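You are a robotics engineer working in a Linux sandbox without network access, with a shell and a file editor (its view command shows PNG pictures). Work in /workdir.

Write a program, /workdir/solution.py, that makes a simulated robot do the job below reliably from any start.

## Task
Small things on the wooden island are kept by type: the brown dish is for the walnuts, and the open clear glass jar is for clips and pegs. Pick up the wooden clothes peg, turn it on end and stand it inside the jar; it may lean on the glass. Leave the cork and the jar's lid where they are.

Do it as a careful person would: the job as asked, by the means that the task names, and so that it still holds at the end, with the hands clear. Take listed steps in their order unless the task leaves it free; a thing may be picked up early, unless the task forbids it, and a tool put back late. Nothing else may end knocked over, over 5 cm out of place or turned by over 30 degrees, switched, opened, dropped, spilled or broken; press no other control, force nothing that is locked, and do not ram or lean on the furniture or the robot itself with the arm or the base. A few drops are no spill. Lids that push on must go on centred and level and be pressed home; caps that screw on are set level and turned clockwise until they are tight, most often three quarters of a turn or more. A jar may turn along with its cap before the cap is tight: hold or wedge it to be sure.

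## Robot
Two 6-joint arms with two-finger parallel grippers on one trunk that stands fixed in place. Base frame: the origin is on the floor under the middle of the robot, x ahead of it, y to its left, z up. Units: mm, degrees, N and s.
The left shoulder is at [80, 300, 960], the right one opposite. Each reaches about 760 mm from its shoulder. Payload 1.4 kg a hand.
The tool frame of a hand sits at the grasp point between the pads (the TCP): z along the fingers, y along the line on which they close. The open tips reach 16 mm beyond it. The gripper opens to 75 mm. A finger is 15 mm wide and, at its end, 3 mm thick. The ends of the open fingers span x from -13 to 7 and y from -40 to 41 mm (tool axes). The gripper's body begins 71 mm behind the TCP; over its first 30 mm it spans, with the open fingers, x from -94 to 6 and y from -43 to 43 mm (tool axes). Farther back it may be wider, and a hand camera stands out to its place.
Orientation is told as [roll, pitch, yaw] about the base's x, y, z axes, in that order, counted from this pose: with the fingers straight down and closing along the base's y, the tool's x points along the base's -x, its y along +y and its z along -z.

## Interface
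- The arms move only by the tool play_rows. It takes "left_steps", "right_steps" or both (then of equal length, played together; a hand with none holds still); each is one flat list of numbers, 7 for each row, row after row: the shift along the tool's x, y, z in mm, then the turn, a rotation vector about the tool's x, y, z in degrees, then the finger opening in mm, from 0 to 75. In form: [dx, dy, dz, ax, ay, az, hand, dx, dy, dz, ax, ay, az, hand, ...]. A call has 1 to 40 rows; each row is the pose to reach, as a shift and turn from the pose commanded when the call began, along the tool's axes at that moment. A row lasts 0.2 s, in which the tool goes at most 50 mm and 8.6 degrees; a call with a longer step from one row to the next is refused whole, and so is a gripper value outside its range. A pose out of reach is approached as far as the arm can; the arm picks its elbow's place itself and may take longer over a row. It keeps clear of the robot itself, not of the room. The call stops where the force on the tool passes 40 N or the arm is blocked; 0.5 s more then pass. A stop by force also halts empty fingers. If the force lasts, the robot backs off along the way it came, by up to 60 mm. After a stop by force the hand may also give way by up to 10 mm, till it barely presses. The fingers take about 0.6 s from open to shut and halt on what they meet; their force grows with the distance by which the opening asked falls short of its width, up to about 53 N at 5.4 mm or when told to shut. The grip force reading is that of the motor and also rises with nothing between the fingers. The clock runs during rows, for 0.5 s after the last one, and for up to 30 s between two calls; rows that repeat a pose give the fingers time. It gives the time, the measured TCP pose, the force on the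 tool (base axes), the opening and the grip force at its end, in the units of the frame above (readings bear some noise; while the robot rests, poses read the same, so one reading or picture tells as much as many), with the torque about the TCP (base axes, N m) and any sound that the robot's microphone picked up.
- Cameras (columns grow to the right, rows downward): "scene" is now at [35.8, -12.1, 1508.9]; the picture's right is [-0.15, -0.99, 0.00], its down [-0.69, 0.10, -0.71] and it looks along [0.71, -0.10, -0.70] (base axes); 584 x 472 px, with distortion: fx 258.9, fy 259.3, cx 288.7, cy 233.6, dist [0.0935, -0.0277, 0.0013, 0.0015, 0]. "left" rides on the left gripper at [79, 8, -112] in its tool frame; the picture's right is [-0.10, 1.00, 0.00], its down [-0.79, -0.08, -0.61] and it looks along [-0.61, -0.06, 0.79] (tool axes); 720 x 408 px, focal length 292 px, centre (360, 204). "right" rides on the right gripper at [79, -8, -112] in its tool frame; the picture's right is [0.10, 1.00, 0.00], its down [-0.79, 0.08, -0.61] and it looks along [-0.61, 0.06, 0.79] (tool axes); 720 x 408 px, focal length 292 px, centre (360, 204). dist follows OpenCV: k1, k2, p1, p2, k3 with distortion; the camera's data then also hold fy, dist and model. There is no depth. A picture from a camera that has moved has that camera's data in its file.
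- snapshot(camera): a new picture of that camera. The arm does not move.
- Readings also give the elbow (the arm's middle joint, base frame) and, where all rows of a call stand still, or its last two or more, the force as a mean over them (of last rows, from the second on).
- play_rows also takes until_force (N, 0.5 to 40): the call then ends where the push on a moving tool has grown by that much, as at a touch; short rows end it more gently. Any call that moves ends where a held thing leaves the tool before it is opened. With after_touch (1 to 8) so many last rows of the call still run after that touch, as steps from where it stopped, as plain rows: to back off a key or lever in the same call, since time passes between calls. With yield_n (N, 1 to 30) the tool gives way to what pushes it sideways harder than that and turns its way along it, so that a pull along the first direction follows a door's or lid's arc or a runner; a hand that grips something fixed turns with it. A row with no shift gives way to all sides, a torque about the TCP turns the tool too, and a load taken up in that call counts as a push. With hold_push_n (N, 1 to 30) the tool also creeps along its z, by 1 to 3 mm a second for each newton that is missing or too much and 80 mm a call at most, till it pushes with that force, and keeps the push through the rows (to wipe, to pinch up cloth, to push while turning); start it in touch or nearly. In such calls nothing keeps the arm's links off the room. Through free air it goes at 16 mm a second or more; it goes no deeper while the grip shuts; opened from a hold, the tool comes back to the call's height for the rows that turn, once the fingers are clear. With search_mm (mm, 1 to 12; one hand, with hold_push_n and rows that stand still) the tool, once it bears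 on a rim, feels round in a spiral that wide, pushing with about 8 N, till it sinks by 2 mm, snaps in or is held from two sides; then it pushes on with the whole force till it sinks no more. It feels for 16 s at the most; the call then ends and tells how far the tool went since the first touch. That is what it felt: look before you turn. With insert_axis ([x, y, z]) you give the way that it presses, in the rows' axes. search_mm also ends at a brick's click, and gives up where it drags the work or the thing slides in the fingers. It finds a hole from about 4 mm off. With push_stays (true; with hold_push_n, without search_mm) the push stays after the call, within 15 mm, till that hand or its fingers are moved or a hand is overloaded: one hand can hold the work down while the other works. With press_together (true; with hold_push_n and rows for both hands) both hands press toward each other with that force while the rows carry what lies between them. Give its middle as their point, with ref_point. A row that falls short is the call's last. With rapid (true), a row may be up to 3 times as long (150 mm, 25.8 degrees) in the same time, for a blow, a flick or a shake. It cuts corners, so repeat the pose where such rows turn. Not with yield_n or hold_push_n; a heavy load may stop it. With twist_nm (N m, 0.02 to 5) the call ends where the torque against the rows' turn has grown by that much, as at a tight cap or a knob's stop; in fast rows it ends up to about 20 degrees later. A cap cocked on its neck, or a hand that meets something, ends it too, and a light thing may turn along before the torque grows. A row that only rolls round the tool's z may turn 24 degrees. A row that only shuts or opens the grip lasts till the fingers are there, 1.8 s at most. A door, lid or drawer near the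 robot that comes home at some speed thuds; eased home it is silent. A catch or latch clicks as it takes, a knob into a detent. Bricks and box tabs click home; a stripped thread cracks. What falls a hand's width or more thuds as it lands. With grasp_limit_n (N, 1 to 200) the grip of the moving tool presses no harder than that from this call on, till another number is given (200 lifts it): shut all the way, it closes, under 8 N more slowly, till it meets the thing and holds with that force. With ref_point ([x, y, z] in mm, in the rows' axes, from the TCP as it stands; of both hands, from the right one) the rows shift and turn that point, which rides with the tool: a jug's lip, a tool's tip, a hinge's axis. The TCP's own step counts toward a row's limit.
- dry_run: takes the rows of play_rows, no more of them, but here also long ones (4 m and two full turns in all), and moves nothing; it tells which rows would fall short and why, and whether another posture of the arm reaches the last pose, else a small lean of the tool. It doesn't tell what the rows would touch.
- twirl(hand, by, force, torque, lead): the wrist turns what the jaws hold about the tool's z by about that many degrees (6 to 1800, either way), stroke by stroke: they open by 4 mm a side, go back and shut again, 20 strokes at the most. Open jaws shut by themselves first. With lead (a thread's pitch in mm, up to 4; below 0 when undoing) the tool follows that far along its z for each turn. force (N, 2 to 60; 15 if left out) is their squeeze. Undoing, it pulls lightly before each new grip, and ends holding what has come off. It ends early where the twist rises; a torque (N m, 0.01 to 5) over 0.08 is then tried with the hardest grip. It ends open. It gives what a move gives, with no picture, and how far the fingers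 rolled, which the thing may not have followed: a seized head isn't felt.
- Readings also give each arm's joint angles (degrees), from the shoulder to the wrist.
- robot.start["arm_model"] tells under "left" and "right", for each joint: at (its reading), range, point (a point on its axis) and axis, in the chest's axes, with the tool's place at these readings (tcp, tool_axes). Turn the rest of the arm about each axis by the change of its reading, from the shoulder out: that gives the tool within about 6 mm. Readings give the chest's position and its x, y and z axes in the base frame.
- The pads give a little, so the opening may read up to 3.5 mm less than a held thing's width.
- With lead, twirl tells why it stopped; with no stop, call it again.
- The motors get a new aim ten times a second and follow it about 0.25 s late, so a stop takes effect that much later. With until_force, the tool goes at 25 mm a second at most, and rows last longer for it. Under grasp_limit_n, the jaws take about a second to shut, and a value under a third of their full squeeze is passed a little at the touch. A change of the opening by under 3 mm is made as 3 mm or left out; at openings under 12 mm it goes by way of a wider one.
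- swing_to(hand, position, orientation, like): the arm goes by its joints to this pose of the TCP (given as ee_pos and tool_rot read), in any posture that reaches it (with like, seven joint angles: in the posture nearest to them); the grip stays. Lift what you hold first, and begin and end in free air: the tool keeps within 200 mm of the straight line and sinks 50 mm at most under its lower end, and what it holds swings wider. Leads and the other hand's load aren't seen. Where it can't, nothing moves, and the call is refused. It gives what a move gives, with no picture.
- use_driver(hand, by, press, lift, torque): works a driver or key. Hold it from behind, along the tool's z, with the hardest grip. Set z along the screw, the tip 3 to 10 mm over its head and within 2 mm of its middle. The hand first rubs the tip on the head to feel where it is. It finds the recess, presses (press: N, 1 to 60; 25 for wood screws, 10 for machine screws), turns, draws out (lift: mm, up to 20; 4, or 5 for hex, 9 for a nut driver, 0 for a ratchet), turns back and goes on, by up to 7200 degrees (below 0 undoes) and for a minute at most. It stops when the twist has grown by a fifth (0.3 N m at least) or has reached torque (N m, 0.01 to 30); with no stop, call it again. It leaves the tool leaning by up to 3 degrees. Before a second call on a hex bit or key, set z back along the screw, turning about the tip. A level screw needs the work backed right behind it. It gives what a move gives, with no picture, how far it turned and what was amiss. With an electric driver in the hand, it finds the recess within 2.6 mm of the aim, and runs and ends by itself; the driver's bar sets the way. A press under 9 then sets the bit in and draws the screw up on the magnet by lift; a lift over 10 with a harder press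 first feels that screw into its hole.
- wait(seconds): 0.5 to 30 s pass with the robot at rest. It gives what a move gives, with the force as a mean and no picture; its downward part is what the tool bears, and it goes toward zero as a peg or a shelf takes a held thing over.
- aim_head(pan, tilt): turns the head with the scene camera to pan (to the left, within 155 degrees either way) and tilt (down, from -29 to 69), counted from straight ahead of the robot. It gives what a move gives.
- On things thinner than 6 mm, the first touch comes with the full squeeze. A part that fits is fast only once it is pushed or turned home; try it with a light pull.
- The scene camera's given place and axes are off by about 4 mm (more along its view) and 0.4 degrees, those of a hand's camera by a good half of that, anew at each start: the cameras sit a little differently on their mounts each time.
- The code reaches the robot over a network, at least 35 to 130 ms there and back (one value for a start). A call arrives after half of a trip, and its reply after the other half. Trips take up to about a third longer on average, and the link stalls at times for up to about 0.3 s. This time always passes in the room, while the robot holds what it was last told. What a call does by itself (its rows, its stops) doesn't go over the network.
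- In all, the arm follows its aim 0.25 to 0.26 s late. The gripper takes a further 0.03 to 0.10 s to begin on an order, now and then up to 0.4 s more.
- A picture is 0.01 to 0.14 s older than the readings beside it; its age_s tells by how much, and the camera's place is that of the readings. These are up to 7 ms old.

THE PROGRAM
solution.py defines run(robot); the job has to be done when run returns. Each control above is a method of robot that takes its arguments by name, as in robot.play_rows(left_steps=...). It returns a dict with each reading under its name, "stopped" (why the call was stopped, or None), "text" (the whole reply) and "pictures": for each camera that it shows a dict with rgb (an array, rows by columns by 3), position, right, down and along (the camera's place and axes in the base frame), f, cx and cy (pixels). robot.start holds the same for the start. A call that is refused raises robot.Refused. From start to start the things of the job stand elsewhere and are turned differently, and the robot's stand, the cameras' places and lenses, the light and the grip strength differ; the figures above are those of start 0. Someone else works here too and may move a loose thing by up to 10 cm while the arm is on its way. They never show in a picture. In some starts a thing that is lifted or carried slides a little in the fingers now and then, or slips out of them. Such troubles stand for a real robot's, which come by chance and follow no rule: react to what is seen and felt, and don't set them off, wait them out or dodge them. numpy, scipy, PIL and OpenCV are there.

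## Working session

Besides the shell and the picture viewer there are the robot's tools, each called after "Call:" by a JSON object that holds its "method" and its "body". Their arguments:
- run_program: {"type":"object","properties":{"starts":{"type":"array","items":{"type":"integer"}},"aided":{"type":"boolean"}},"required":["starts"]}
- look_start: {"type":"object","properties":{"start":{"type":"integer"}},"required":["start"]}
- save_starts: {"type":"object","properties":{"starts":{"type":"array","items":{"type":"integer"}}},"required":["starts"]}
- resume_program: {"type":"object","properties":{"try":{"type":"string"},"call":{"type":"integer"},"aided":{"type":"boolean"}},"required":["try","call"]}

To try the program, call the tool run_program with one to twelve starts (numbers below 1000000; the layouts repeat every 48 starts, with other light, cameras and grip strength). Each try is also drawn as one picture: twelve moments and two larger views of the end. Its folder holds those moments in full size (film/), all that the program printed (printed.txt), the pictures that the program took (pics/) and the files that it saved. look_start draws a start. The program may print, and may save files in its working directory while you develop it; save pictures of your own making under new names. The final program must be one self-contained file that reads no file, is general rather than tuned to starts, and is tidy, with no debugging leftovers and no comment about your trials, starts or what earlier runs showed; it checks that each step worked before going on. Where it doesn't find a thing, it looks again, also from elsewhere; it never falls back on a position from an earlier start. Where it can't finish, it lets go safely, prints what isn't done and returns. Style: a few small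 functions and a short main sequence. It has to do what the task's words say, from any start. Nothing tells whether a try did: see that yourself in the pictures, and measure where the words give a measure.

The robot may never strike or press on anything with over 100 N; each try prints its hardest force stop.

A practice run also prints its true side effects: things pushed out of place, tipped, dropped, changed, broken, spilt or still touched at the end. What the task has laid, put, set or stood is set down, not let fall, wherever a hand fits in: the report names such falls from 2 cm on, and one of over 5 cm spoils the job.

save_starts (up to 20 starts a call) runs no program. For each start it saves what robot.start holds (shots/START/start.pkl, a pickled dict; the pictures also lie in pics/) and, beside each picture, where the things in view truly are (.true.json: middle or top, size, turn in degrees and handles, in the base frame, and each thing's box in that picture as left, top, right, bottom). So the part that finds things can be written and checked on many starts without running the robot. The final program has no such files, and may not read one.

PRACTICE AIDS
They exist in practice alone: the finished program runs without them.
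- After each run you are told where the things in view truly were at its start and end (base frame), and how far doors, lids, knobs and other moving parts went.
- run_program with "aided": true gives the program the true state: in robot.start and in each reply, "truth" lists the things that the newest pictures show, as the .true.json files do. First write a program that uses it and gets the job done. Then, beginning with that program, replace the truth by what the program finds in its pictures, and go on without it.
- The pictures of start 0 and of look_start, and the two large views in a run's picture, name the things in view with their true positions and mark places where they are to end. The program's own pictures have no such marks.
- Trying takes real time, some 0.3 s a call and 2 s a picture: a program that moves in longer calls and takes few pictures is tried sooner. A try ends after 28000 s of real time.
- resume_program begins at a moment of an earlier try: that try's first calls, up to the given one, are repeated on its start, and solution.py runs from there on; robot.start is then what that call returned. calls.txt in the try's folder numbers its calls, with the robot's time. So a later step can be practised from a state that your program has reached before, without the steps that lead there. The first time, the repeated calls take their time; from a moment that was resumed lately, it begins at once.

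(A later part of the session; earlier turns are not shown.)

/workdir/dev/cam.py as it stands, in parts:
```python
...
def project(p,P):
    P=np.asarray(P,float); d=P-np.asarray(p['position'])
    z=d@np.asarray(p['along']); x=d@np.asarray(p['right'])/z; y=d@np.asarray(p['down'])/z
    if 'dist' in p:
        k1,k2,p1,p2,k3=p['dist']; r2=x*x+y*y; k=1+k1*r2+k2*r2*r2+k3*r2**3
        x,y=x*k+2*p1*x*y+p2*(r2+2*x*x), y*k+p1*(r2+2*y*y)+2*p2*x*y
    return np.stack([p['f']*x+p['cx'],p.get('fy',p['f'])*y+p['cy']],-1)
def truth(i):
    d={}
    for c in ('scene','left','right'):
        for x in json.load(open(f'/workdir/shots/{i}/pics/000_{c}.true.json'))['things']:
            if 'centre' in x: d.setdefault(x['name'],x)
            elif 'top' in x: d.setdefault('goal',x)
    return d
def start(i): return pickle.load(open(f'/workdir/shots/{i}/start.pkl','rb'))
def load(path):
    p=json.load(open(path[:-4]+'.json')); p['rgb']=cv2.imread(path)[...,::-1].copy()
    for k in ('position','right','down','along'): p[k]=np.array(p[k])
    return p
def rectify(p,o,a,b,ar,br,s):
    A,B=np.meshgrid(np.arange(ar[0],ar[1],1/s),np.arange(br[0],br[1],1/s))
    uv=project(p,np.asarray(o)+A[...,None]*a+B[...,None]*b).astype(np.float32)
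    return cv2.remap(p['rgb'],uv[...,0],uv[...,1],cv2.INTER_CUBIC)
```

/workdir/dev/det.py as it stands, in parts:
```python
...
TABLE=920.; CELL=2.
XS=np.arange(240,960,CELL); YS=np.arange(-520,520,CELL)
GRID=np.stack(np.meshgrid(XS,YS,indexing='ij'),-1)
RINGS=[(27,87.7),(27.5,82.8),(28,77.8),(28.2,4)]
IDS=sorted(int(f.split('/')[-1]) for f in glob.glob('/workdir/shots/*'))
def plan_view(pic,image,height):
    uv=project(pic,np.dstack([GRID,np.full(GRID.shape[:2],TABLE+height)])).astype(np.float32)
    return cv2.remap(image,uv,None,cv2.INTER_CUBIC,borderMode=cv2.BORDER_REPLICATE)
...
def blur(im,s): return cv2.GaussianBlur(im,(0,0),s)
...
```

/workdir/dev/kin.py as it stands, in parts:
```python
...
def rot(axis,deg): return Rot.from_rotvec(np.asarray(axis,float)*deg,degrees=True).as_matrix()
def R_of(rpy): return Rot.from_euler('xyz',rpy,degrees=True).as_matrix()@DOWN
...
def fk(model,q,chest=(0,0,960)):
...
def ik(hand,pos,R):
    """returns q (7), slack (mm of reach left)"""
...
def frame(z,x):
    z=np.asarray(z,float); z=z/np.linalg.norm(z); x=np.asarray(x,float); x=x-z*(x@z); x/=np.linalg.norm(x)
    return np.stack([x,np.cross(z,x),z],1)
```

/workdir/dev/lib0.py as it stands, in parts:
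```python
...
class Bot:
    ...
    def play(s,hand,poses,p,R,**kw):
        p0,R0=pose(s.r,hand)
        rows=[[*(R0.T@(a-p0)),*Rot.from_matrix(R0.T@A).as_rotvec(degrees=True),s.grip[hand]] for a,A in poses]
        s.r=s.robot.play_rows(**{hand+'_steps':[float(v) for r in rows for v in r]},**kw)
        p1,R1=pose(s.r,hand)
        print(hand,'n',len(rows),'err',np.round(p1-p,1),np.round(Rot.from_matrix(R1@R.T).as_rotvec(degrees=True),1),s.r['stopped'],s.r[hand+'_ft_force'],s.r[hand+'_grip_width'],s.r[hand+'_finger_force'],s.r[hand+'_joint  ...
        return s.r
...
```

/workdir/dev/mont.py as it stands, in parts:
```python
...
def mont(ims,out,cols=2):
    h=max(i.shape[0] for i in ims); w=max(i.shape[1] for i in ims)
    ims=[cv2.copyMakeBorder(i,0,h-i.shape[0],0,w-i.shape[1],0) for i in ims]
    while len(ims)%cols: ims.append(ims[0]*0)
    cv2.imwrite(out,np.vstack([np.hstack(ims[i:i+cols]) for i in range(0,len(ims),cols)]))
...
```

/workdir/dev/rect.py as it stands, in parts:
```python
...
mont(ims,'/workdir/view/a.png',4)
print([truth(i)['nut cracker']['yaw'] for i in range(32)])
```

View /workdir/view/a.png

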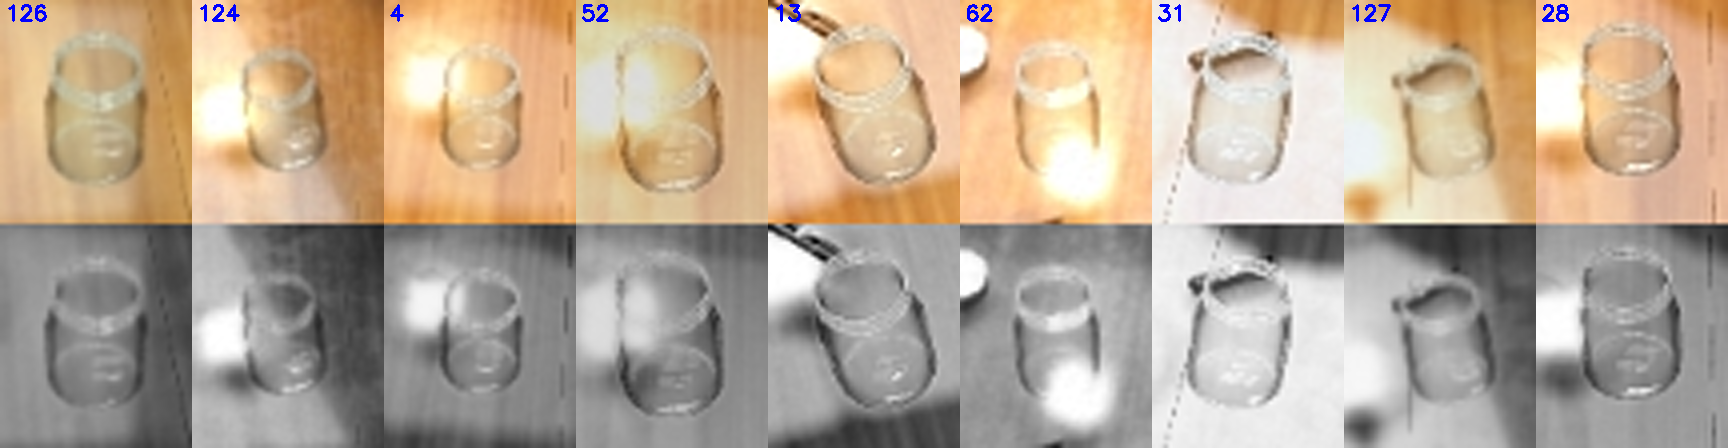

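```bash
cd /workdir; cat > dev/det2.py <<'E'
from det import *
UP=np.array([0,0,1.])
def sample(image,uv):
    uv=uv.astype(np.float32)
    return cv2.remap(image,uv,None,cv2.INTER_LINEAR)
def jar_lines(view,n=20):
    t=np.linspace(0,2*np.pi,n,endpoint=False)
    out=np.stack([np.cos(t),np.sin(t),0*t],1); 
    P=[r*out+h*UP for r,h in RINGS]; T=[np.cross(UP,out)]*4
    W=[np.full(n,w/n) for w in WR]
    return np.vstack(P),np.vstack(T),np.concatenate(W)
WR=[.2,.1,.15,.25]
def jar_score(pic,H,feet,s=4,ww=.3):
    P,T,W=jar_lines(None)
    pts=feet[:,None]+P; tan=np.broadcast_to(T,pts.shape)
    side=np.cross(feet-pic['position'],UP); side/=np.linalg.norm(side,axis=1)[:,None]
    hs=np.linspace(8,60,5)
    wall=np.concatenate([feet[:,None]+k*32*side[:,None]+hs[:,None]*UP for k in (-1,1)],1)
    pts=np.concatenate([pts,wall],1).astype(np.float32); tan=np.concatenate([tan,np.broadcast_to(UP,wall.shape)],1)
    W=np.r_[W,np.full(10,-ww/10)]
    uv=project(pic,pts); d=project(pic,pts+tan)-uv; d/=np.linalg.norm(d,axis=2)[...,None]
    h=sample(H,uv)
    across=h[...,0]*d[...,1]**2-2*h[...,1]*d[...,0]*d[...,1]+h[...,2]*d[...,0]**2
    along=h[...,0]+h[...,2]-across
    return (-across/(np.abs(across)+np.abs(along)+s))@W
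def hess(pic,sg):
    b=blur(pic['rgb'][...,2].astype(np.float32),sg)
    return np.dstack([cv2.Sobel(b,-1,*o,ksize=3)/4*sg**2 for o in ((2,0),(1,1),(0,2))])
if __name__=='__main__':
  xs=np.arange(330,850,5.); ys=np.arange(-350,350,5.)
  G=np.stack(np.meshgrid(xs,ys,[TABLE],indexing='ij'),-1).reshape(-1,3)
  for sg,s in ((1.0,2),(0.8,2),(1.0,4)):
    rows=[]
    for i in IDS:
        p=start(i)['pictures']['scene']; g=np.array(truth(i)['goal']['top'][:2])
        S=jar_score(p,hess(p,sg),G,s); near=np.linalg.norm(G[:,:2]-g,axis=1)<25
        a=np.where(near,S,-9).argmax(); b=np.where(near,-9,S).argmax()
        rows.append((S[a],S[b],i,*(G[a,:2]-g),*(G[b,:2]-g)))
    R=np.array(rows); np.set_printoptions(precision=2,suppress=True,linewidth=150)
    print(sg,s);print(R[np.argsort(R[:,0]-R[:,1])][:5]); print(np.median(R,0),R[:,3:5].std(0),np.abs(R[:,3:5]).max(0),R[:,1].max(),R[:,0].min())
E
cd dev; time python3 det2.py
```

```text
1.0 2
[[   0.23    0.41   31.      5.      5.      5.    -55.  ]
 [   0.23    0.3   124.      6.      4.     31.    129.  ]
 [   0.27    0.27    4.      5.      4.     20.     64.  ]
 [   0.32    0.32   13.      8.     -7.    273.    133.  ]
 [   0.25    0.25   52.      5.      4.   -140.    -31.  ]]
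[  0.57   0.27  63.5    2.5    2.    61.5  145.5 ] [6.53 4.79] [17. 13.] 0.452628325937291 0.23046752991066122
0.8 2
[[  0.2    0.38  31.     5.     5.     5.   -55.  ]
 [  0.2    0.26 124.     6.     4.    -9.    64.  ]
 [  0.29   0.3   13.     8.    -7.   273.   133.  ]
 [  0.23   0.24  52.     5.     4.   180.   154.  ]
 [  0.25   0.24   4.     5.     4.   180.   154.  ]]
[  0.55   0.26  63.5    2.     2.   107.5  162.  ] [6.44 4.67] [17. 13.] 0.3941454302272825 0.19979173032380043
1.0 4
[[  0.2    0.37  31.     5.     5.     5.   -55.  ]
 [  0.19   0.23 124.     6.     4.    -9.    64.  ]
 [  0.21   0.21  52.     5.     4.   180.   154.  ]
 [  0.28   0.27  13.     8.    -7.   273.   133.  ]
 [  0.23   0.23   4.     5.     4.   135.   144.  ]]
[  0.49   0.23  63.5    2.     2.   109.5  175.  ] [6.44 4.67] [17. 13.] 0.37750173837401735 0.19212225310356648
real	0m46.351s
user	1m10.835s
sys	0m5.784s
```

```bash
cd /workdir; cat > dev/plan.py <<'E'
import sys; sys.path.insert(0,'/workdir/dev')
from cam import *; from kin import *
UP=np.array([0,0,1.]); TABLE=920
LO=np.array([-148,-88,0,28,-84,10,-108]); HI=np.array([173,118,0,170,84,170,108])
def ok(hand,p,R):
    q,sl=ik(hand,p,R); return sl>0 and (q>=LO).all() and (q<=HI).all()
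HULL=np.array([[-30,s*22,-8,2] for s in(1,-1)]+[[-55,s*28,-32,2] for s in(1,-1)]+[[x,s*43,z,2] for s in(1,-1) for x in(-94,-44,6) for z in(-68,-101)]+[[84,0,-118,20],[45,0,-112,8],[-44,0,-166,55],[6,25,-25,2],[6,-25,-25,2]],float)
def grasp_pose(c,yaw,s,al,be):
    a=np.array([np.cos(np.radians(yaw)),np.sin(np.radians(yaw)),0])
    R=rot(a,be)@frame(a*np.sin(np.radians(al))-UP*np.cos(np.radians(al)),a+UP*1e-3*0 if al==0 else a)
    tip=np.array([c[0],c[1],TABLE])+s*a+UP*(6.5*abs(np.sin(np.radians(al)))+12*abs(np.sin(np.radians(be))))
    return tip-16*R[:,2],R
def clear(p,R,t):
    P=p+HULL[:,:3]@R.T; r=HULL[:,3]
    m=(P[:,2]-r-TABLE-0.08*np.linalg.norm(HULL[:,:3]-[0,0,16],axis=1)).min()
    for c,rad,h in ((t['goal']['top'],34,89),(t.get('cork',{'centre':[0,0]})['centre'],11,38),(t.get('jar lid',{'centre':[0,0]})['centre'],32,14)):
        m=min(m,np.maximum(np.hypot(P[:,0]-c[0],P[:,1]-c[1])-rad-r-15,P[:,2]-r-TABLE-h-10).min())
    return m
def insert(hand,jar):
    side=1 if hand=='left' else -1
    u=np.array([jar[0]-60,jar[1]-300*side,0.]); u/=np.linalg.norm(u)
    for th in range(35,91,5):
        R=frame(u*np.sin(np.radians(th))-UP*np.cos(np.radians(th)),-UP if th>0 else u)
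        D=min(30/np.tan(np.radians(th))-3,24)
        p=np.array([jar[0],jar[1],1009-D])+6*u-R@[6,0,16]
        if ok(hand,p,R) and ok(hand,p+UP*(D+65),R): return th
if __name__=='__main__':
  for i in range(32):
    t=truth(i); c=t['clothes peg']['centre']; yaw=t['clothes peg']['yaw']
    ins={h:insert(h,t['goal']['top']) for h in('left','right')}
    out=[];fe=[]
    for h in ins:
        for e in (0,180):
            for be in range(-35,36,5):
                for al in (20,25,30):
                    p,R=grasp_pose(c,yaw+e,-26,al,be)
                    if ins[h] and abs(be)<=15 and ok(h,p,R) and clear(p,R,t)>0: out.append((abs(be),-al,h))
                for al in range(-50,31,5):
                  for s in (0,12,24):
                    p,R=grasp_pose(c,yaw+e,s,al,be)
                    if ok(h,p,R) and clear(p,R,t)>0: fe.append((abs(be)+s/3+abs(al)/8,be,al,s,h))
    print(i,ins,'direct',min(out) if out else None,'fetch',min(fe)[1:] if fe else None)
  for rad in range(360,560,20):
    print(rad,[(y,[b for b in range(-15,16,5) if ok('left',*grasp_pose([80+rad,300],y,-26,28,b))][:1]) for y in range(0,181,15) if any(ok('left',*grasp_pose([80+rad,300],y,-26,28,b)) for b in range(-15,16,5))],'| b=0:',[y for y in range(0,181,15) if ok('left',*grasp_pose([80+rad,300],y,-26,28,0))])
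E
time python3 dev/plan.py
```

```text
0 {'left': 60, 'right': 35} direct (15, -30, 'right') fetch (0, -40, 0, 'left')
1 {'left': 65, 'right': 40} direct (15, -30, 'right') fetch (0, -25, 0, 'left')
2 {'left': 50, 'right': 45} direct None fetch (0, -30, 0, 'left')
3 {'left': 75, 'right': 45} direct None fetch (0, -40, 0, 'right')
4 {'left': 40, 'right': 50} direct (0, -30, 'left') fetch (0, 0, 0, 'left')
5 {'left': 60, 'right': 55} direct None fetch (0, -30, 0, 'left')
6 {'left': 55, 'right': 50} direct (0, -30, 'right') fetch (0, 5, 0, 'right')
7 {'left': 50, 'right': 35} direct (15, -25, 'right') fetch (0, -25, 0, 'left')
8 {'left': 55, 'right': 45} direct None fetch (0, -20, 0, 'left')
9 {'left': 55, 'right': 35} direct (0, -30, 'left') fetch (0, 20, 0, 'left')
10 {'left': 50, 'right': 45} direct None fetch (0, -25, 0, 'left')
11 {'left': None, 'right': 85} direct None fetch (0, -45, 0, 'right')
12 {'left': 65, 'right': 35} direct None fetch (0, -40, 0, 'left')
13 {'left': 35, 'right': 40} direct None fetch (-15, -40, 12, 'right')
14 {'left': 45, 'right': 70} direct None fetch (0, -20, 0, 'left')
15 {'left': 85, 'right': 45} direct None fetch (0, -15, 0, 'right')
16 {'left': 65, 'right': 50} direct (0, -30, 'left') fetch (0, 0, 0, 'left')
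17 {'left': 60, 'right': 55} direct None fetch (0, -30, 0, 'left')
18 {'left': 55, 'right': 65} direct (0, -30, 'left') fetch (0, -5, 0, 'left')
19 {'left': None, 'right': 50} direct None fetch (0, -10, 0, 'right')
20 {'left': 60, 'right': 45} direct None fetch (0, -30, 0, 'left')
21 {'left': 35, 'right': 40} direct None fetch (5, -25, 0, 'left')
22 {'left': 50, 'right': 50} direct (10, -20, 'left') fetch (0, 0, 0, 'left')
23 {'left': 45, 'right': 35} direct None fetch (5, -35, 0, 'left')
24 {'left': 50, 'right': 40} direct (5, -30, 'left') fetch (0, -35, 0, 'right')
25 {'left': None, 'right': 90} direct None fetch (0, -30, 0, 'left')
26 {'left': 55, 'right': 50} direct (15, -30, 'left') fetch (15, 5, 0, 'left')
27 {'left': 60, 'right': 60} direct None fetch (0, -25, 0, 'left')
28 {'left': 45, 'right': 50} direct (5, -30, 'left') fetch (0, 25, 0, 'left')
29 {'left': 70, 'right': 60} direct None fetch (0, -35, 0, 'left')
30 {'left': 55, 'right': 40} direct None fetch (0, -25, 0, 'left')
31 {'left': 60, 'right': 70} direct None fetch None
360 [(60, [-15]), (75, [-15]), (90, [-15]), (105, [-15])] | b=0: [60, 75, 90]
380 [(60, [-15]), (75, [-15]), (90, [-15]), (105, [-15])] | b=0: [60, 75, 90]
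400 [(60, [-15]), (75, [-15]), (90, [-15]), (105, [-15])] | b=0: [60, 75]
420 [(60, [-15]), (75, [-15]), (90, [-15]), (105, [-15])] | b=0: [60, 75]
440 [(60, [-15]), (75, [-15]), (90, [-15])] | b=0: [60, 75]
460 [(60, [-15]), (75, [-15]), (90, [-15])] | b=0: [60, 75]
480 [(60, [-15]), (75, [-15]), (90, [-15])] | b=0: [60, 75]
500 [(60, [-15]), (75, [-15]), (90, [-15])] | b=0: [60]
520 [(60, [-15]), (75, [-15])] | b=0: [60]
540 [(60, [-15]), (75, [-15])] | b=0: [60]
real	0m12.587s
user	0m12.526s
sys	0m0.037s
```

```bash
cd /workdir; python3 - <<'E'
import sys,glob; sys.path.insert(0,'/workdir/dev')
from kin import *; from cam import *; from mont import mont
ims=[]
for f,side in (('runs/003_start0/pics/018_left.png',1),('runs/004_start0/pics/026_right.png',-1),('runs/004_start0/pics/046_left.png',1)):
    p=load(f); p.update(position=np.array([79,8*side,-112.]),right=np.array([-.10*side,.995,0]),down=np.array([-.787,-.08*side,-.612]),along=np.array([-.609,-.062*side,.791]))
    im=rectify(p,[6,0,0],np.array([0,1.,0]),np.array([0,0,-1.]),(-40,40),(-40,70),6)
    im=(255*(im/255)**0.6).astype(np.uint8)
    for z in range(-40,70,10): cv2.line(im,(0,(z+40)*6),(999,(z+40)*6),(0,255,0) if z==0 else (0,120,255),1)
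    for y in range(-40,40,10): cv2.line(im,((y+40)*6,0),((y+40)*6,999),(0,255,0) if y==0 else (0,120,255),1)
    ims.append(im[...,::-1])
mont(ims,'view/a.png',3)
E
```

```text
(no output)
```

View /workdir/view/a.png

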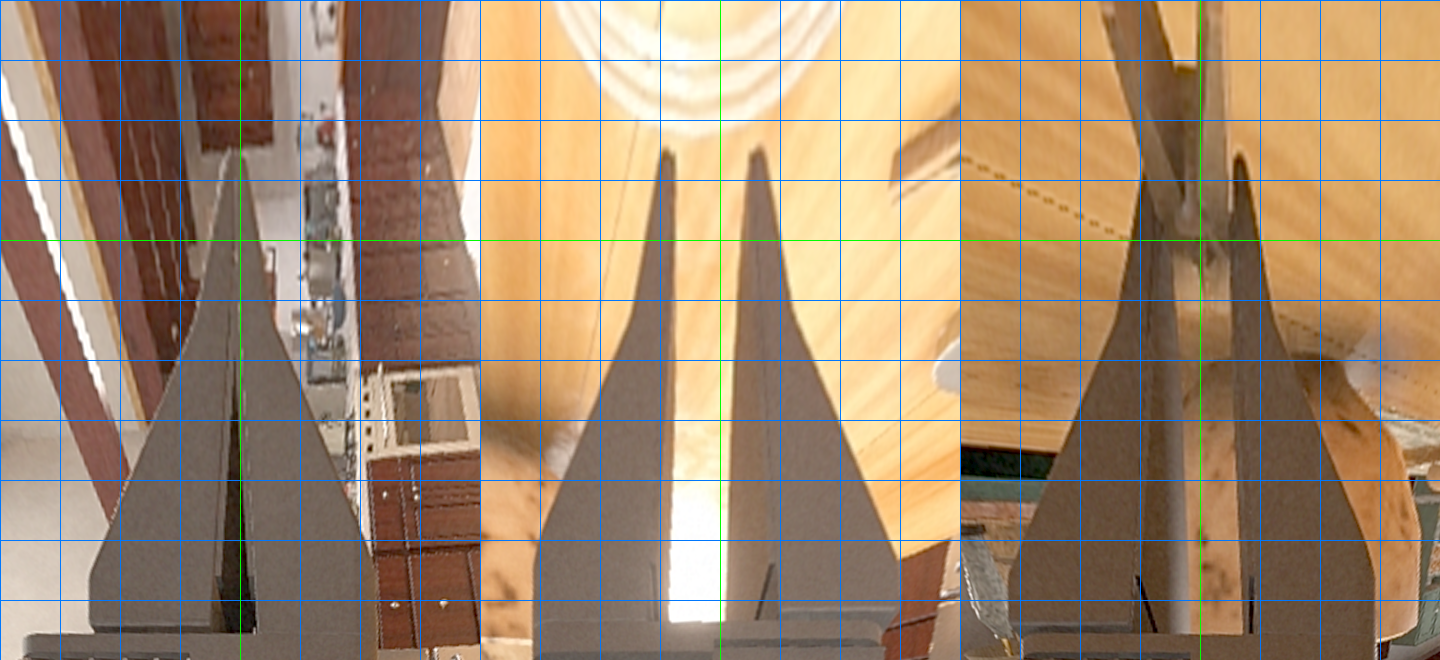

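```bash
cd /workdir/dev; cat > tips.py <<'E'
from det import *
np.set_printoptions(precision=2,suppress=True,linewidth=150)
for h in ('left','right'):
    rows=[]; ims=[]
    for i in IDS:
        s=start(i); p=s['pictures'][h]; R=R_of(s[h+'_tool_rot']); o=np.array(s[h+'_ee_pos'])
        if s['left_ee_pos'][2]<1000: continue
        uv=project(p,o+np.array([[6,-39,16],[6,39,16.]])@R.T)
        red=p['rgb'][...,0].astype(np.float32); r=[]
        for u,v in uv.astype(int):
            w=cv2.resize(red[v-20:v+21,u-20:u+21],None,fx=4,fy=4,interpolation=cv2.INTER_CUBIC)
            m=(w<(np.percentile(w,8)+np.percentile(w,60))/2).astype(np.uint8)
            n,l,st,_=cv2.connectedComponentsWithStats(m); k=1+st[1:,4].argmax(); ys,xs=np.nonzero(l==k); y=ys.min(); x=xs[ys<y+6].mean()
            r+=[u-20+(x+.5)/4-.5,v-20+y/4-.5]
        rows.append([*(np.array(r)-uv.ravel()),*(R.T@(p['position']-o))])
    A=np.array(rows); A=A[(np.abs(A[:,:4])<15).all(1)]; print(h,len(A),uv.ravel(),A.mean(0),A.std(0)); d=A[:,2]-A[:,0]; print(' sep',d.mean(),d.std(),d.min(),d.max(),'mid',((A[:,2]+A[:,0])/2).std(),((A[:,1]+A[:,3])/2).std())
E
python3 tips.py
```

```text
left 77 [281.82 169.12 436.08 155.7 ] [  -0.98    0.87    1.64    0.46   79.48    7.84 -112.74] [3.49 2.71 3.84 2.82 0.33 0.34 0.2 ]
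 sep 2.621072826379711 2.7728096122616597 -2.1010359266418277 10.97040606079645 mid 3.397280050802952 2.7586148157247443
right 47 [285.03 156.91 439.2  169.99] [  -1.51   -0.15    0.69    0.22   79.65   -7.75 -112.54] [4.16 3.05 3.55 2.88 0.72 0.62 0.2 ]
 sep 2.194508539921881 2.9765430932384334 -4.941181069697279 10.717264893646586 mid 3.5680257373020483 2.944847998233594
```

```bash
cd /workdir/dev; cat > clut.py <<'E'
from det import *
def clutter(pic):
    L=np.log(pic['rgb'].astype(np.float32)+25)
    V=blur(plan_view(pic,L,0),1.2)
    dark=cv2.morphologyEx(V,cv2.MORPH_BLACKHAT,np.ones((41,41),np.uint8)).mean(2)
    gx=cv2.Sobel(V,-1,0,1)/8; gy=cv2.Sobel(V,-1,1,0)/8
    g=np.sqrt((gx**2+gy**2).mean(2))
    return dark,g
if __name__=='__main__':
    ims=[]
    for i in (0,7,11,19,26,31,62,124):
        p=start(i)['pictures']['scene']; d,g=clutter(p)
        im=np.dstack([np.clip(g/0.05,0,1),np.clip(g/0.05,0,1)*0+(g>0.022),np.clip(d/0.6,0,1)])[::-1,::-1]*255
        im=np.ascontiguousarray(im.astype(np.uint8)[:,40:-40]); cv2.putText(im,str(i),(5,20),0,0.7,(255,255,255),2); ims.append(im)
    mont(ims,'/workdir/view/a.png',4)
    rows=[]
    for i in IDS:
        t=truth(i); p=start(i)['pictures']['scene']; d,g=clutter(p); r=[i]
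        for n in ('cork','jar lid'):
            if n not in t: r+=[9,9]; continue
            c=t[n]['centre']; m=np.linalg.norm(GRID-c[:2],axis=2)<(25 if n=='cork' else 45); r+=[np.percentile(g[m],85),np.percentile(d[m],90)]
        rows.append(r)
    R=np.array(rows); np.set_printoptions(precision=3,suppress=True); print(R[np.argsort(R[:,1])][:8]); print(R[np.argsort(R[:,3])][:4]); print(np.median(R,0))
E
python3 clut.py
```

```text
[[26.     0.038  0.166  0.058  0.329]
 [ 3.     0.041  0.45   0.098  0.556]
 [28.     0.042  0.358  0.092  0.549]
 [11.     0.042  0.327  9.     9.   ]
 [68.     0.047  0.375  0.092  0.54 ]
 [30.     0.048  0.344  9.     9.   ]
 [77.     0.048  0.345  9.     9.   ]
 [61.     0.05   0.495  0.114  0.616]]
[[26.     0.038  0.166  0.058  0.329]
 [98.     0.052  0.338  0.07   0.373]
 [23.     0.056  0.351  0.071  0.349]
 [14.     0.098  0.882  0.073  0.379]]
[63.5    0.08   0.513  0.1    0.555]
```

View /workdir/view/a.png

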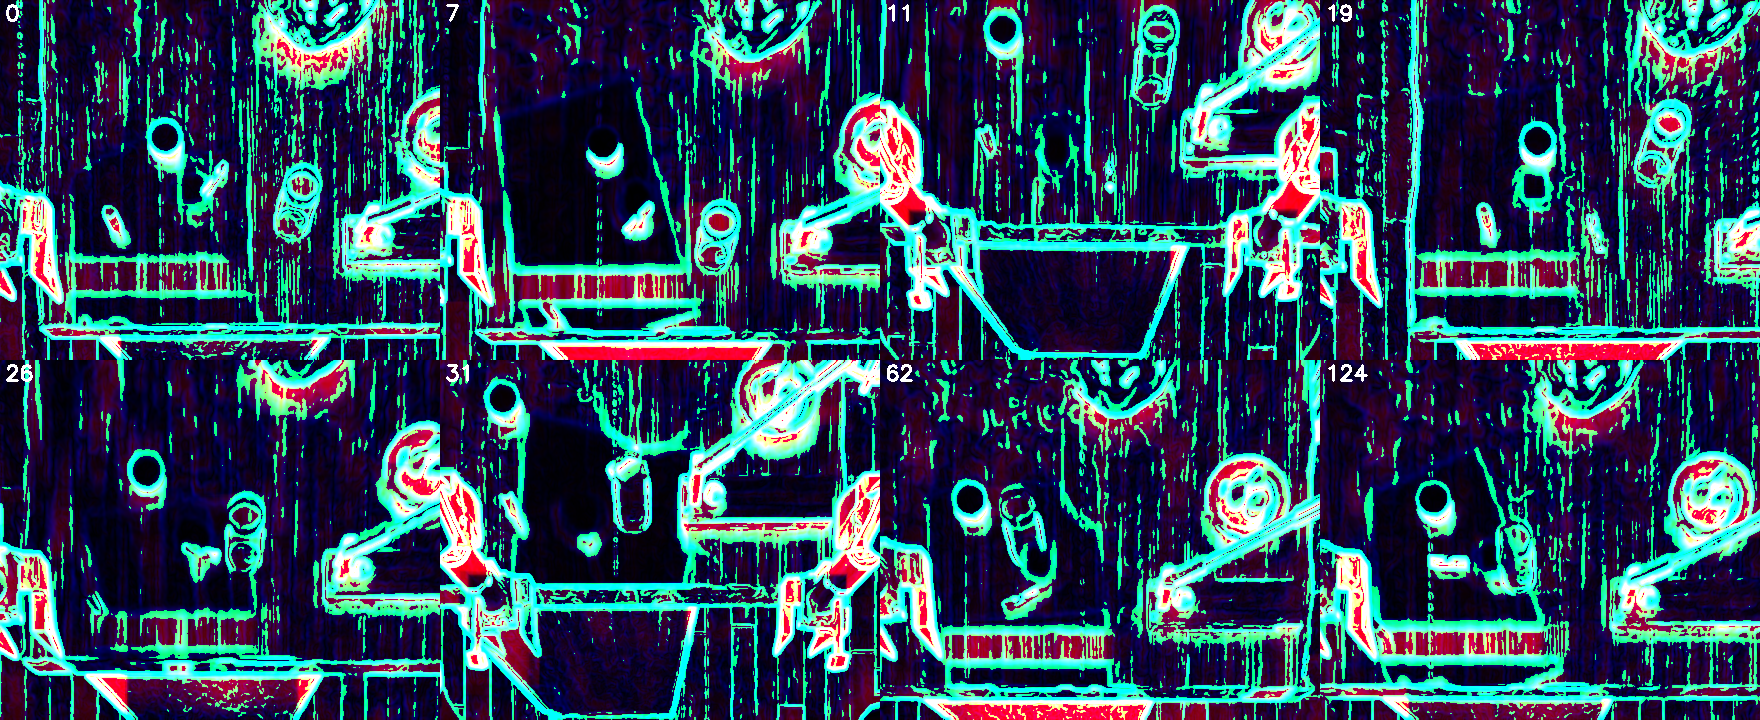

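```bash
cd /workdir/dev; cat > clut.py <<'E'
from det import *
def clutter(pic):
    V=plan_view(pic,pic['rgb'],0)
    L=blur(np.log(V.astype(np.float32)+10),1.2)
    bg=np.log(cv2.medianBlur(V,45).astype(np.float32)+10)
    dark=(bg-L)@np.float32([.6,.3,.1])
    Y=L@np.float32([.6,.3,.1])
    g=np.hypot(cv2.Sobel(Y,-1,0,1),cv2.Sobel(Y,-1,1,0))/8
    return dark,g
if __name__=='__main__':
    ims=[]
    for i in (0,7,11,19,26,31,62,124):
        p=start(i)['pictures']['scene']; d,g=clutter(p)
        im=np.dstack([np.clip(g/0.03,0,1),(g>0.018),(d>0.1)])[::-1,::-1]*255
        im=np.ascontiguousarray(im.astype(np.uint8)[:,40:-40]); cv2.putText(im,str(i),(5,20),0,0.7,(255,255,255),2); ims.append(im)
    mont(ims,'/workdir/view/a.png',4)
    rows=[]
    for i in IDS:
        t=truth(i); p=start(i)['pictures']['scene']; d,g=clutter(p); r=[i]
        for n in ('cork','jar lid'):
            if n not in t: r+=[9,9]; continue
            c=t[n]['centre']; m=np.linalg.norm(GRID-c[:2],axis=2)<(25 if n=='cork' else 45); r+=[np.percentile(g[m],85),np.percentile(d[m],90)]
        Y=blur(plan_view(p,np.log(p['rgb'].astype(np.float32)+10).mean(2),0),1)[:,185:335]
        prof=np.median(np.diff(Y,axis=0),1)[:200]
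        k=prof.argmax(); r+=[XS[k]-t['nut cracker']['centre'][0],prof[k]]
        rows.append(r)
    R=np.array(rows); np.set_printoptions(precision=3,suppress=True,linewidth=150); print(R[np.argsort(R[:,1])][:6]); print(R[np.argsort(R[:,3])][:3]); print(np.median(R,0)); print(np.sort(R[:,5]),R[:,6].min())
E
python3 clut.py
```

```text
[[  26.       0.019    0.079    0.038    0.173 -182.       0.493]
 [  11.       0.04     0.264    9.       9.    -192.       0.444]
 [ 112.       0.041    0.211    0.068    0.334 -184.       0.548]
 [  20.       0.043    0.082    0.079    0.388 -178.       0.552]
 [  23.       0.046    0.275    0.057    0.278 -186.       0.611]
 [  28.       0.047    0.278    0.089    0.468 -178.       0.633]]
[[  26.       0.019    0.079    0.038    0.173 -182.       0.493]
 [  23.       0.046    0.275    0.057    0.278 -186.       0.611]
 [  14.       0.121    0.285    0.062    0.282 -184.       0.619]]
[  63.5      0.072    0.412    0.092    0.466 -184.       0.496]
[-206. -202. -200. -198. -196. -196. -196. -196. -196. -196. -196. -194. -192. -190. -190. -190. -190. -190. -190. -190. -190. -190. -190. -190.
 -188. -188. -188. -188. -188. -188. -188. -188. -188. -186. -186. -186. -186. -186. -186. -186. -186. -186. -184. -184. -184. -184. -184. -184.
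 -184. -184. -184. -184. -182. -182. -182. -182. -182. -182. -182. -182. -182. -182. -182. -182. -182. -182. -182. -182. -180. -180. -180. -180.
 -180. -180. -180. -180. -180. -178. -178. -178. -178. -178. -178. -178. -178. -178. -176. -176. -176. -176. -174. -174. -174. -174. -174. -170.] 0.33826375007629395
```

View /workdir/view/a.png

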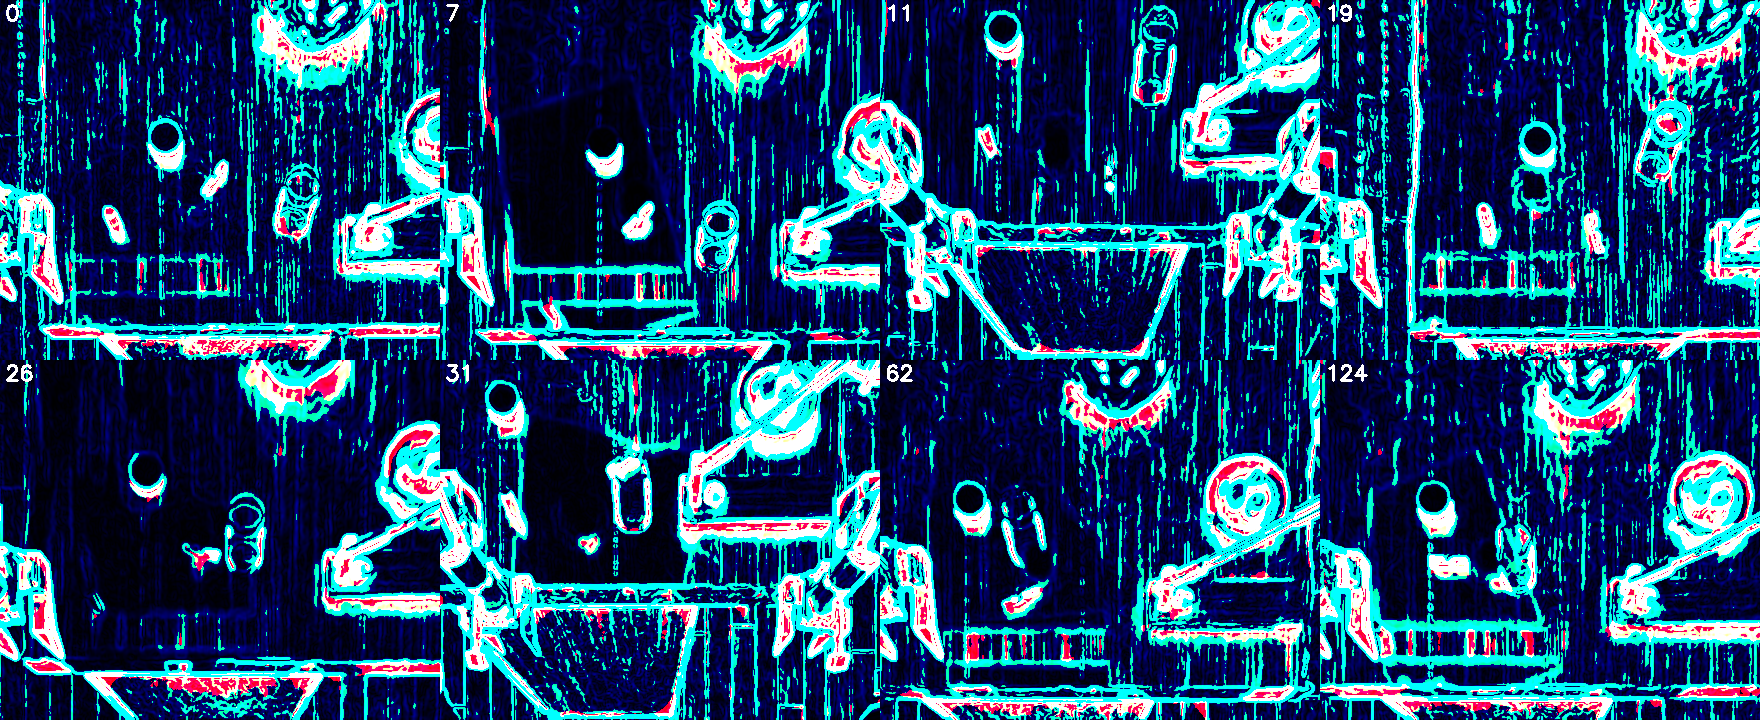

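```bash
cd /workdir/dev; cat > clut.py <<'E'
from det import *
def clutter(pic):
    Y=blur(plan_view(pic,np.log(pic['rgb'].astype(np.float32)+10)@np.float32([.45,.35,.2]),0),1.2)
    gx,gy=cv2.Sobel(Y,-1,0,1)/8,cv2.Sobel(Y,-1,1,0)/8
    a,b,c=blur(gx*gx,4),blur(gx*gy,4),blur(gy*gy,4)
    d=np.hypot((a-c)/2,b)
    return np.sqrt(np.maximum((a+c)/2-d,0)),np.sqrt((a+c)/2+d)
if __name__=='__main__':
    ims=[]
    for i in (0,7,11,19,26,31,20,124):
        p=start(i)['pictures']['scene']; d,g=clutter(p)
        im=np.dstack([np.clip(d/0.02,0,1),(d>0.014),(g>0.05)])[::-1,::-1]*255
        im=np.ascontiguousarray(im.astype(np.uint8)[:,40:-40]); cv2.putText(im,str(i),(5,20),0,0.7,(255,255,255),2); ims.append(im)
    mont(ims,'/workdir/view/a.png',4)
    rows=[]
    for i in IDS:
        t=truth(i); p=start(i)['pictures']['scene']; d,g=clutter(p); r=[i]
        for n in ('cork','jar lid'):
            if n not in t: r+=[9,9]; continue
            c=t[n]['centre']; m=np.linalg.norm(GRID-c[:2],axis=2)<(25 if n=='cork' else 45); r+=[d[m].max(),g[m].max()]
        rows.append(r)
    R=np.array(rows); np.set_printoptions(precision=3,suppress=True,linewidth=150); print(R[np.argsort(R[:,1])][:8]); print(R[np.argsort(R[:,3])][:3]); print(np.median(R,0))
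E
python3 clut.py
```

```text
[[ 26.      0.013   0.025   0.019   0.071]
 [112.      0.013   0.039   0.033   0.1  ]
 [ 75.      0.015   0.055   0.038   0.104]
 [ 23.      0.017   0.045   0.028   0.079]
 [113.      0.018   0.062   0.04    0.112]
 [ 77.      0.019   0.051   9.      9.   ]
 [118.      0.019   0.052   0.044   0.121]
 [ 20.      0.021   0.104   0.036   0.103]]
[[26.     0.013  0.025  0.019  0.071]
 [23.     0.017  0.045  0.028  0.079]
 [98.     0.032  0.043  0.029  0.089]]
[63.5    0.029  0.071  0.043  0.132]
```

View /workdir/view/a.png

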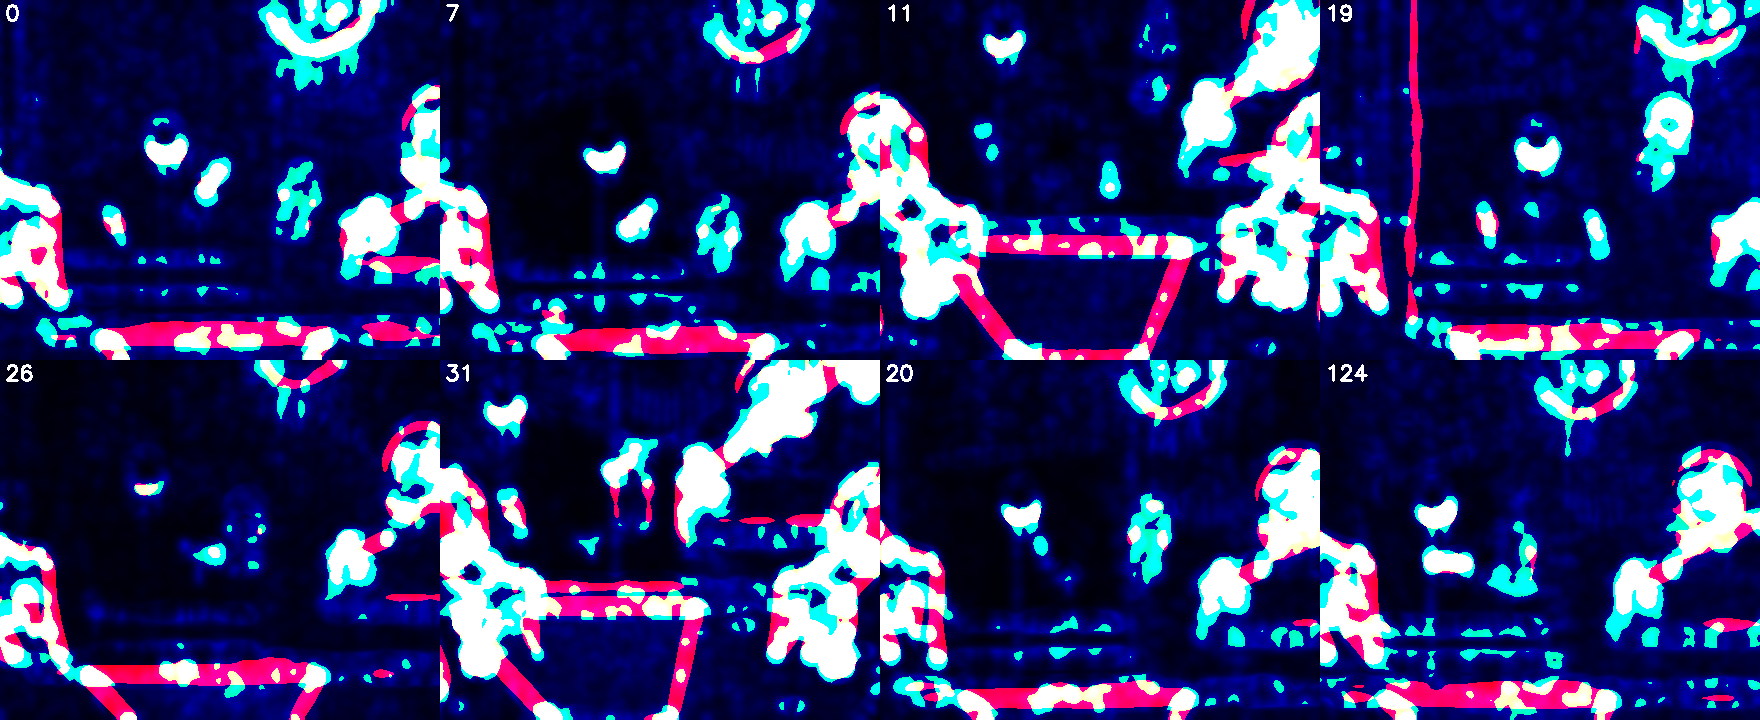

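```bash
cd /workdir; mkdir -p src; cat > src/a_head.py <<'E'
"""Stand the wooden clothes peg on end inside the glass jar.

The jar is deeper than the peg is long, so the fingers must hold the peg by one end, with the hand
tilted, and follow it into the mouth. Where the peg lies so that no arm can take it that way, it is
first laid down at a free spot where one can. Units: mm and degrees, in the base frame.
"""
from collections import namedtuple
from itertools import product

import cv2
import numpy as np
from scipy import ndimage
from scipy.spatial.transform import Rotation

UP = np.array([0., 0., 1.])
TABLE = 920.
PEG_LENGTH = 72.
JAR_HEIGHT, JAR_FLOOR, JAR_RADIUS = 89., 4., 33.
JAR_RINGS = [(27., 87.7), (27.5, 82.8), (28., 77.8), (28.2, 4.)]  # radius and height of the pale rings

TIP = np.array([0., 0., 16.])  # middle of the fingertips, tool frame
TIP_CORNER = np.array([6., 0., 16.])  # their corner on the camera's side, which goes deepest into the jar
END_GRIP = 13.  # length of the peg that is left behind that corner
OPEN, SQUEEZE = 28., 25.
JOINT_LOW = np.array([-148, -88, 22, -88, 2, -112])
JOINT_HIGH = np.array([173, 118, 175, 88, 178, 112])
LOOKOUTS = [(0, -12, 72, 82, 75, -90), (12, -12, 72, 82, 65, -90), (-8, -12, 72, 82, 85, -70)]

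CELL = 2.
MAP_X, MAP_Y = np.arange(240, 1000, CELL), np.arange(-520, 520, CELL)
MAP = np.stack(np.meshgrid(MAP_X, MAP_Y, [TABLE], indexing='ij'), -1)[:, :, 0]

Scene = namedtuple('Scene', 'jar peg heading front clutter eye')
Grasp = namedtuple('Grasp', 'hand turn tilt lean offset')


class Setback(Exception):
    """A step did not work; the job goes on from a fresh look at the table."""

E
cat > src/b_arm.py <<'E'

# ---------------------------------------------------------------- arm geometry

def euler(order, *angles):
    angles = np.stack(np.broadcast_arrays(*angles), -1)
    matrices = Rotation.from_euler(order, angles.reshape(-1, len(order)), degrees=True).as_matrix()
    return matrices.reshape(angles.shape[:-1] + (3, 3))


def unit(vectors):
    return vectors / np.maximum(np.linalg.norm(vectors, axis=-1, keepdims=True), 1e-9)


def placed(points, position, axes):
    """Points of a body at each of the given poses."""
    return position[..., None, :] + points @ np.swapaxes(axes, -1, -2)


def tool_axes(heading, tilt, lean=0):
    """Fingers down and tool x along the heading, then tilted towards the heading and leaned across it."""
    return euler('ZXY', heading, lean, -np.asarray(tilt)) * [1, -1, -1]


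def shoulder(side):
    return np.array([60., 300. * side, 960.])


def tool_pose(side, joints):
    swing, lift, elbow, bend, yaw, roll = np.moveaxis(joints, -1, 0)
    fore = lift + elbow - 90
    links = ((0, [20, 0, 0]), (lift, [0, 0, 264]), (fore, [245, 0, 60]), (fore + bend, [74, 0, 0]))
    wrist = shoulder(side) + sum(euler('ZY', -side * swing, pitch) @ link for pitch, link in links)
    axes = euler('ZYZ', -side * swing, fore + bend, side * (yaw - 90)) @ euler('YZ', 90, -side * roll)
    return wrist + axes @ [44, 0, 166.3], axes


def joints_for(side, position, axes):
    """Elbow-up joint angles for tool poses; a pose that is too far gets a straight elbow."""
    wrist = position - axes @ [44, 0, 166.3] - shoulder(side)
    swing = np.degrees(np.arctan2(wrist[..., 1], wrist[..., 0]))
    local = euler('Z', -swing) @ axes
    pitch = np.arctan2(-local[..., 2, 2], local[..., 0, 2])
    yaw = np.arcsin(np.clip(local[..., 1, 2], -1, 1))
    roll = np.arctan2(local[..., 1, 0], -local[..., 1, 1] * -1)
    out = np.hypot(wrist[..., 0], wrist[..., 1]) - 20 - 74 * np.cos(pitch)
    rise = wrist[..., 2] + 74 * np.sin(pitch)
    upper, fore = 264, np.hypot(245, 60)
    fold = np.arccos(np.clip((out ** 2 + rise ** 2 - upper ** 2 - fore ** 2) / (2 * upper * fore), -1, 1))
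    lift = np.arctan2(out, rise) - np.arctan2(fore * np.sin(fold), upper + fore * np.cos(fold))
    elbow = fold + np.arctan2(60, 245)
    angles = [lift, elbow, pitch - lift - elbow + np.pi / 2, np.pi / 2 + side * yaw, -side * roll]
    return np.stack([-side * swing, *np.degrees(angles)], -1)


def spare(side, position, axes):
    """Degrees left to the nearest joint limit; below zero the pose is out of reach."""
    joints = joints_for(side, position, axes)
    return np.minimum(joints - JOINT_LOW, JOINT_HIGH - joints).min(-1)


def raised(side, joints, height=TABLE + 200):
    """The same posture, lifted at the shoulder until the hand is clear of the things on the table."""
    joints = np.array(joints, float)
    while tool_pose(side, joints)[0][2] < height and joints[1] > -40:
        joints[1] -= 1
    return joints


class Hand:
    """One arm with its gripper and camera. Every move starts from the measured pose."""

    def __init__(self, robot, name):
        self.robot, self.name, self.side = robot, name, 1 if name == 'left' else -1
        self.state, self.opening, self.camera_shift = robot.start, 75., np.zeros(3)

    def read(self, key):
        return np.array(self.state[f'{self.name}_{key}'])

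    def pose(self):
        return self.read('ee_pos'), euler('xyz', *self.read('tool_rot')) * [-1, 1, -1]

    def play(self, positions, axes, **options):
        """Go through the poses; tells whether the arm went all the way."""
        for first in range(0, len(positions), 38):
            here, facing = self.pose()
            shifts = (positions[first:first + 38] - here) @ facing
            turns = Rotation.from_matrix(facing.T @ axes[first:first + 38]).as_rotvec(degrees=True)
            rows = np.column_stack([shifts, turns, np.full(len(shifts), self.opening)])
            steps = np.vstack([rows, rows[-1]]).ravel().tolist()
            self.state = self.robot.play_rows(**{f'{self.name}_steps': steps}, **options)
            if self.state['stopped']:
                return False
        return True

    def line(self, position, axes, step=15., **options):
        here, facing = self.pose()
        turn = Rotation.from_matrix(axes @ facing.T).as_rotvec(degrees=True)
        count = int(max(np.linalg.norm(position - here) / step, np.linalg.norm(turn) / 4)) + 1
        share = np.linspace(0, 1, count + 1)[1:, None]
        turned = Rotation.from_rotvec(share * turn, degrees=True).as_matrix() @ facing
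        return self.play(here + share * (position - here), turned, **options)

    def settle(self, position, axes, within=1.5, **options):
        """Go straight to a pose and make up for the sag and friction of the joints."""
        for _ in range(3):
            if not self.line(position, axes, **options):
                return False
            if np.linalg.norm(self.pose()[0] - position) < within:
                break
        return True

    def travel(self, goal):
        """Go by the joints to another posture, over the top of the things on the table."""
        start = np.delete(self.read('joint angles'), 2)
        if np.abs(start - goal).max() < 3:
            return
        stations = [start, raised(self.side, start), raised(self.side, goal), np.array(goal, float)]
        path = np.vstack([np.linspace(a, b, 200) for a, b in zip(stations, stations[1:])])
        positions, axes = tool_pose(self.side, path)
        effort = np.maximum.reduce([np.linalg.norm(np.diff(positions, axis=0), axis=1) / 32,
                                    np.linalg.norm(np.diff(axes, axis=0), axis=(1, 2)) / 0.14,
                                    np.abs(np.diff(path, axis=0)).max(1) / 6]).cumsum()
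        rows = np.searchsorted(effort, np.linspace(0, effort[-1], int(effort[-1]) + 2)[1:]) + 1
        if not self.play(positions[rows], axes[rows]):
            raise Setback(f'the {self.name} arm was stopped on its way')

    def grip(self, opening):
        self.opening = opening
        self.line(*self.pose(), grasp_limit_n=SQUEEZE)

    def touch_down(self, depth):
        """Lower the hand until it meets the table."""
        here, facing = self.pose()
        if self.line(here - depth * UP, facing, step=4, until_force=6):
            raise Setback('the hand did not meet the table')

    def look(self):
        picture = dict(self.robot.snapshot(camera=self.name)['pictures'][self.name])
        picture['position'] = picture['position'] + self.pose()[1] @ self.camera_shift
        return picture

E
cat src/a_head.py src/b_arm.py > /tmp/t.py; cat >> /tmp/t.py <<'E'
import sys; sys.path.insert(0,'/workdir/dev')
import kin,cam
np.set_printoptions(precision=2,suppress=True)
s=cam.start(0)
for h,sd in (('left',1),('right',-1)):
    for q in ([20,30,80,40,60,50],[-30,50,50,-20,130,-80],LOOKOUTS[0],[10,20,70,80,100,105]):
        p,R=tool_pose(sd,np.array(q,float)); p2,R2=kin.fk(s['arm_model'][h],np.insert(q,2,0))
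        print(p,np.abs(p-p2).max(),np.abs(R-R2).max(),joints_for(sd,p,R),R[:,0])
E
python3 /tmp/t.py
```

```text
[471.54  30.66 972.86] 0.04570039743077814 0.00011426529267266616 [20. 30. 80. 40. 60. 50.] [-0.93 -0.37  0.01]
[ 549.55  744.4  1168.85] 0.04756086295537898 0.00017660082722198434 [-30.  50.  50. -20. 130. -80.] [-0.89  0.36 -0.28]
[ 358.75  299.46 1198.82] 0.05332725625243029 0.00014866922057177323 [ -0. -12.  72.  82.  75. -90.] [ 0.16  0.97 -0.2 ]
[ 460.61  216.18 1028.63] 0.045850051736181285 0.00019084678658579102 [ 10.  20.  70.  80. 100. 105.] [ 0.11 -0.99 -0.12]
[471.54 -30.66 972.86] 0.05762498432756047 8.249382994063303e-05 [20. 30. 80. 40. 60. 50.] [-0.93  0.37  0.01]
[ 549.55 -744.4  1168.85] 0.09897741492318346 9.461924136255906e-05 [-30.  50.  50. -20. 130. -80.] [-0.89 -0.36 -0.28]
[ 358.75 -299.46 1198.82] 0.04019389612341229 0.00011021501197597261 [  0. -12.  72.  82.  75. -90.] [ 0.16 -0.97 -0.2 ]
[ 460.61 -216.18 1028.63] 0.024508698808688223 7.991071453136711e-05 [ 10.  20.  70.  80. 100. 105.] [ 0.11  0.99 -0.12]
```

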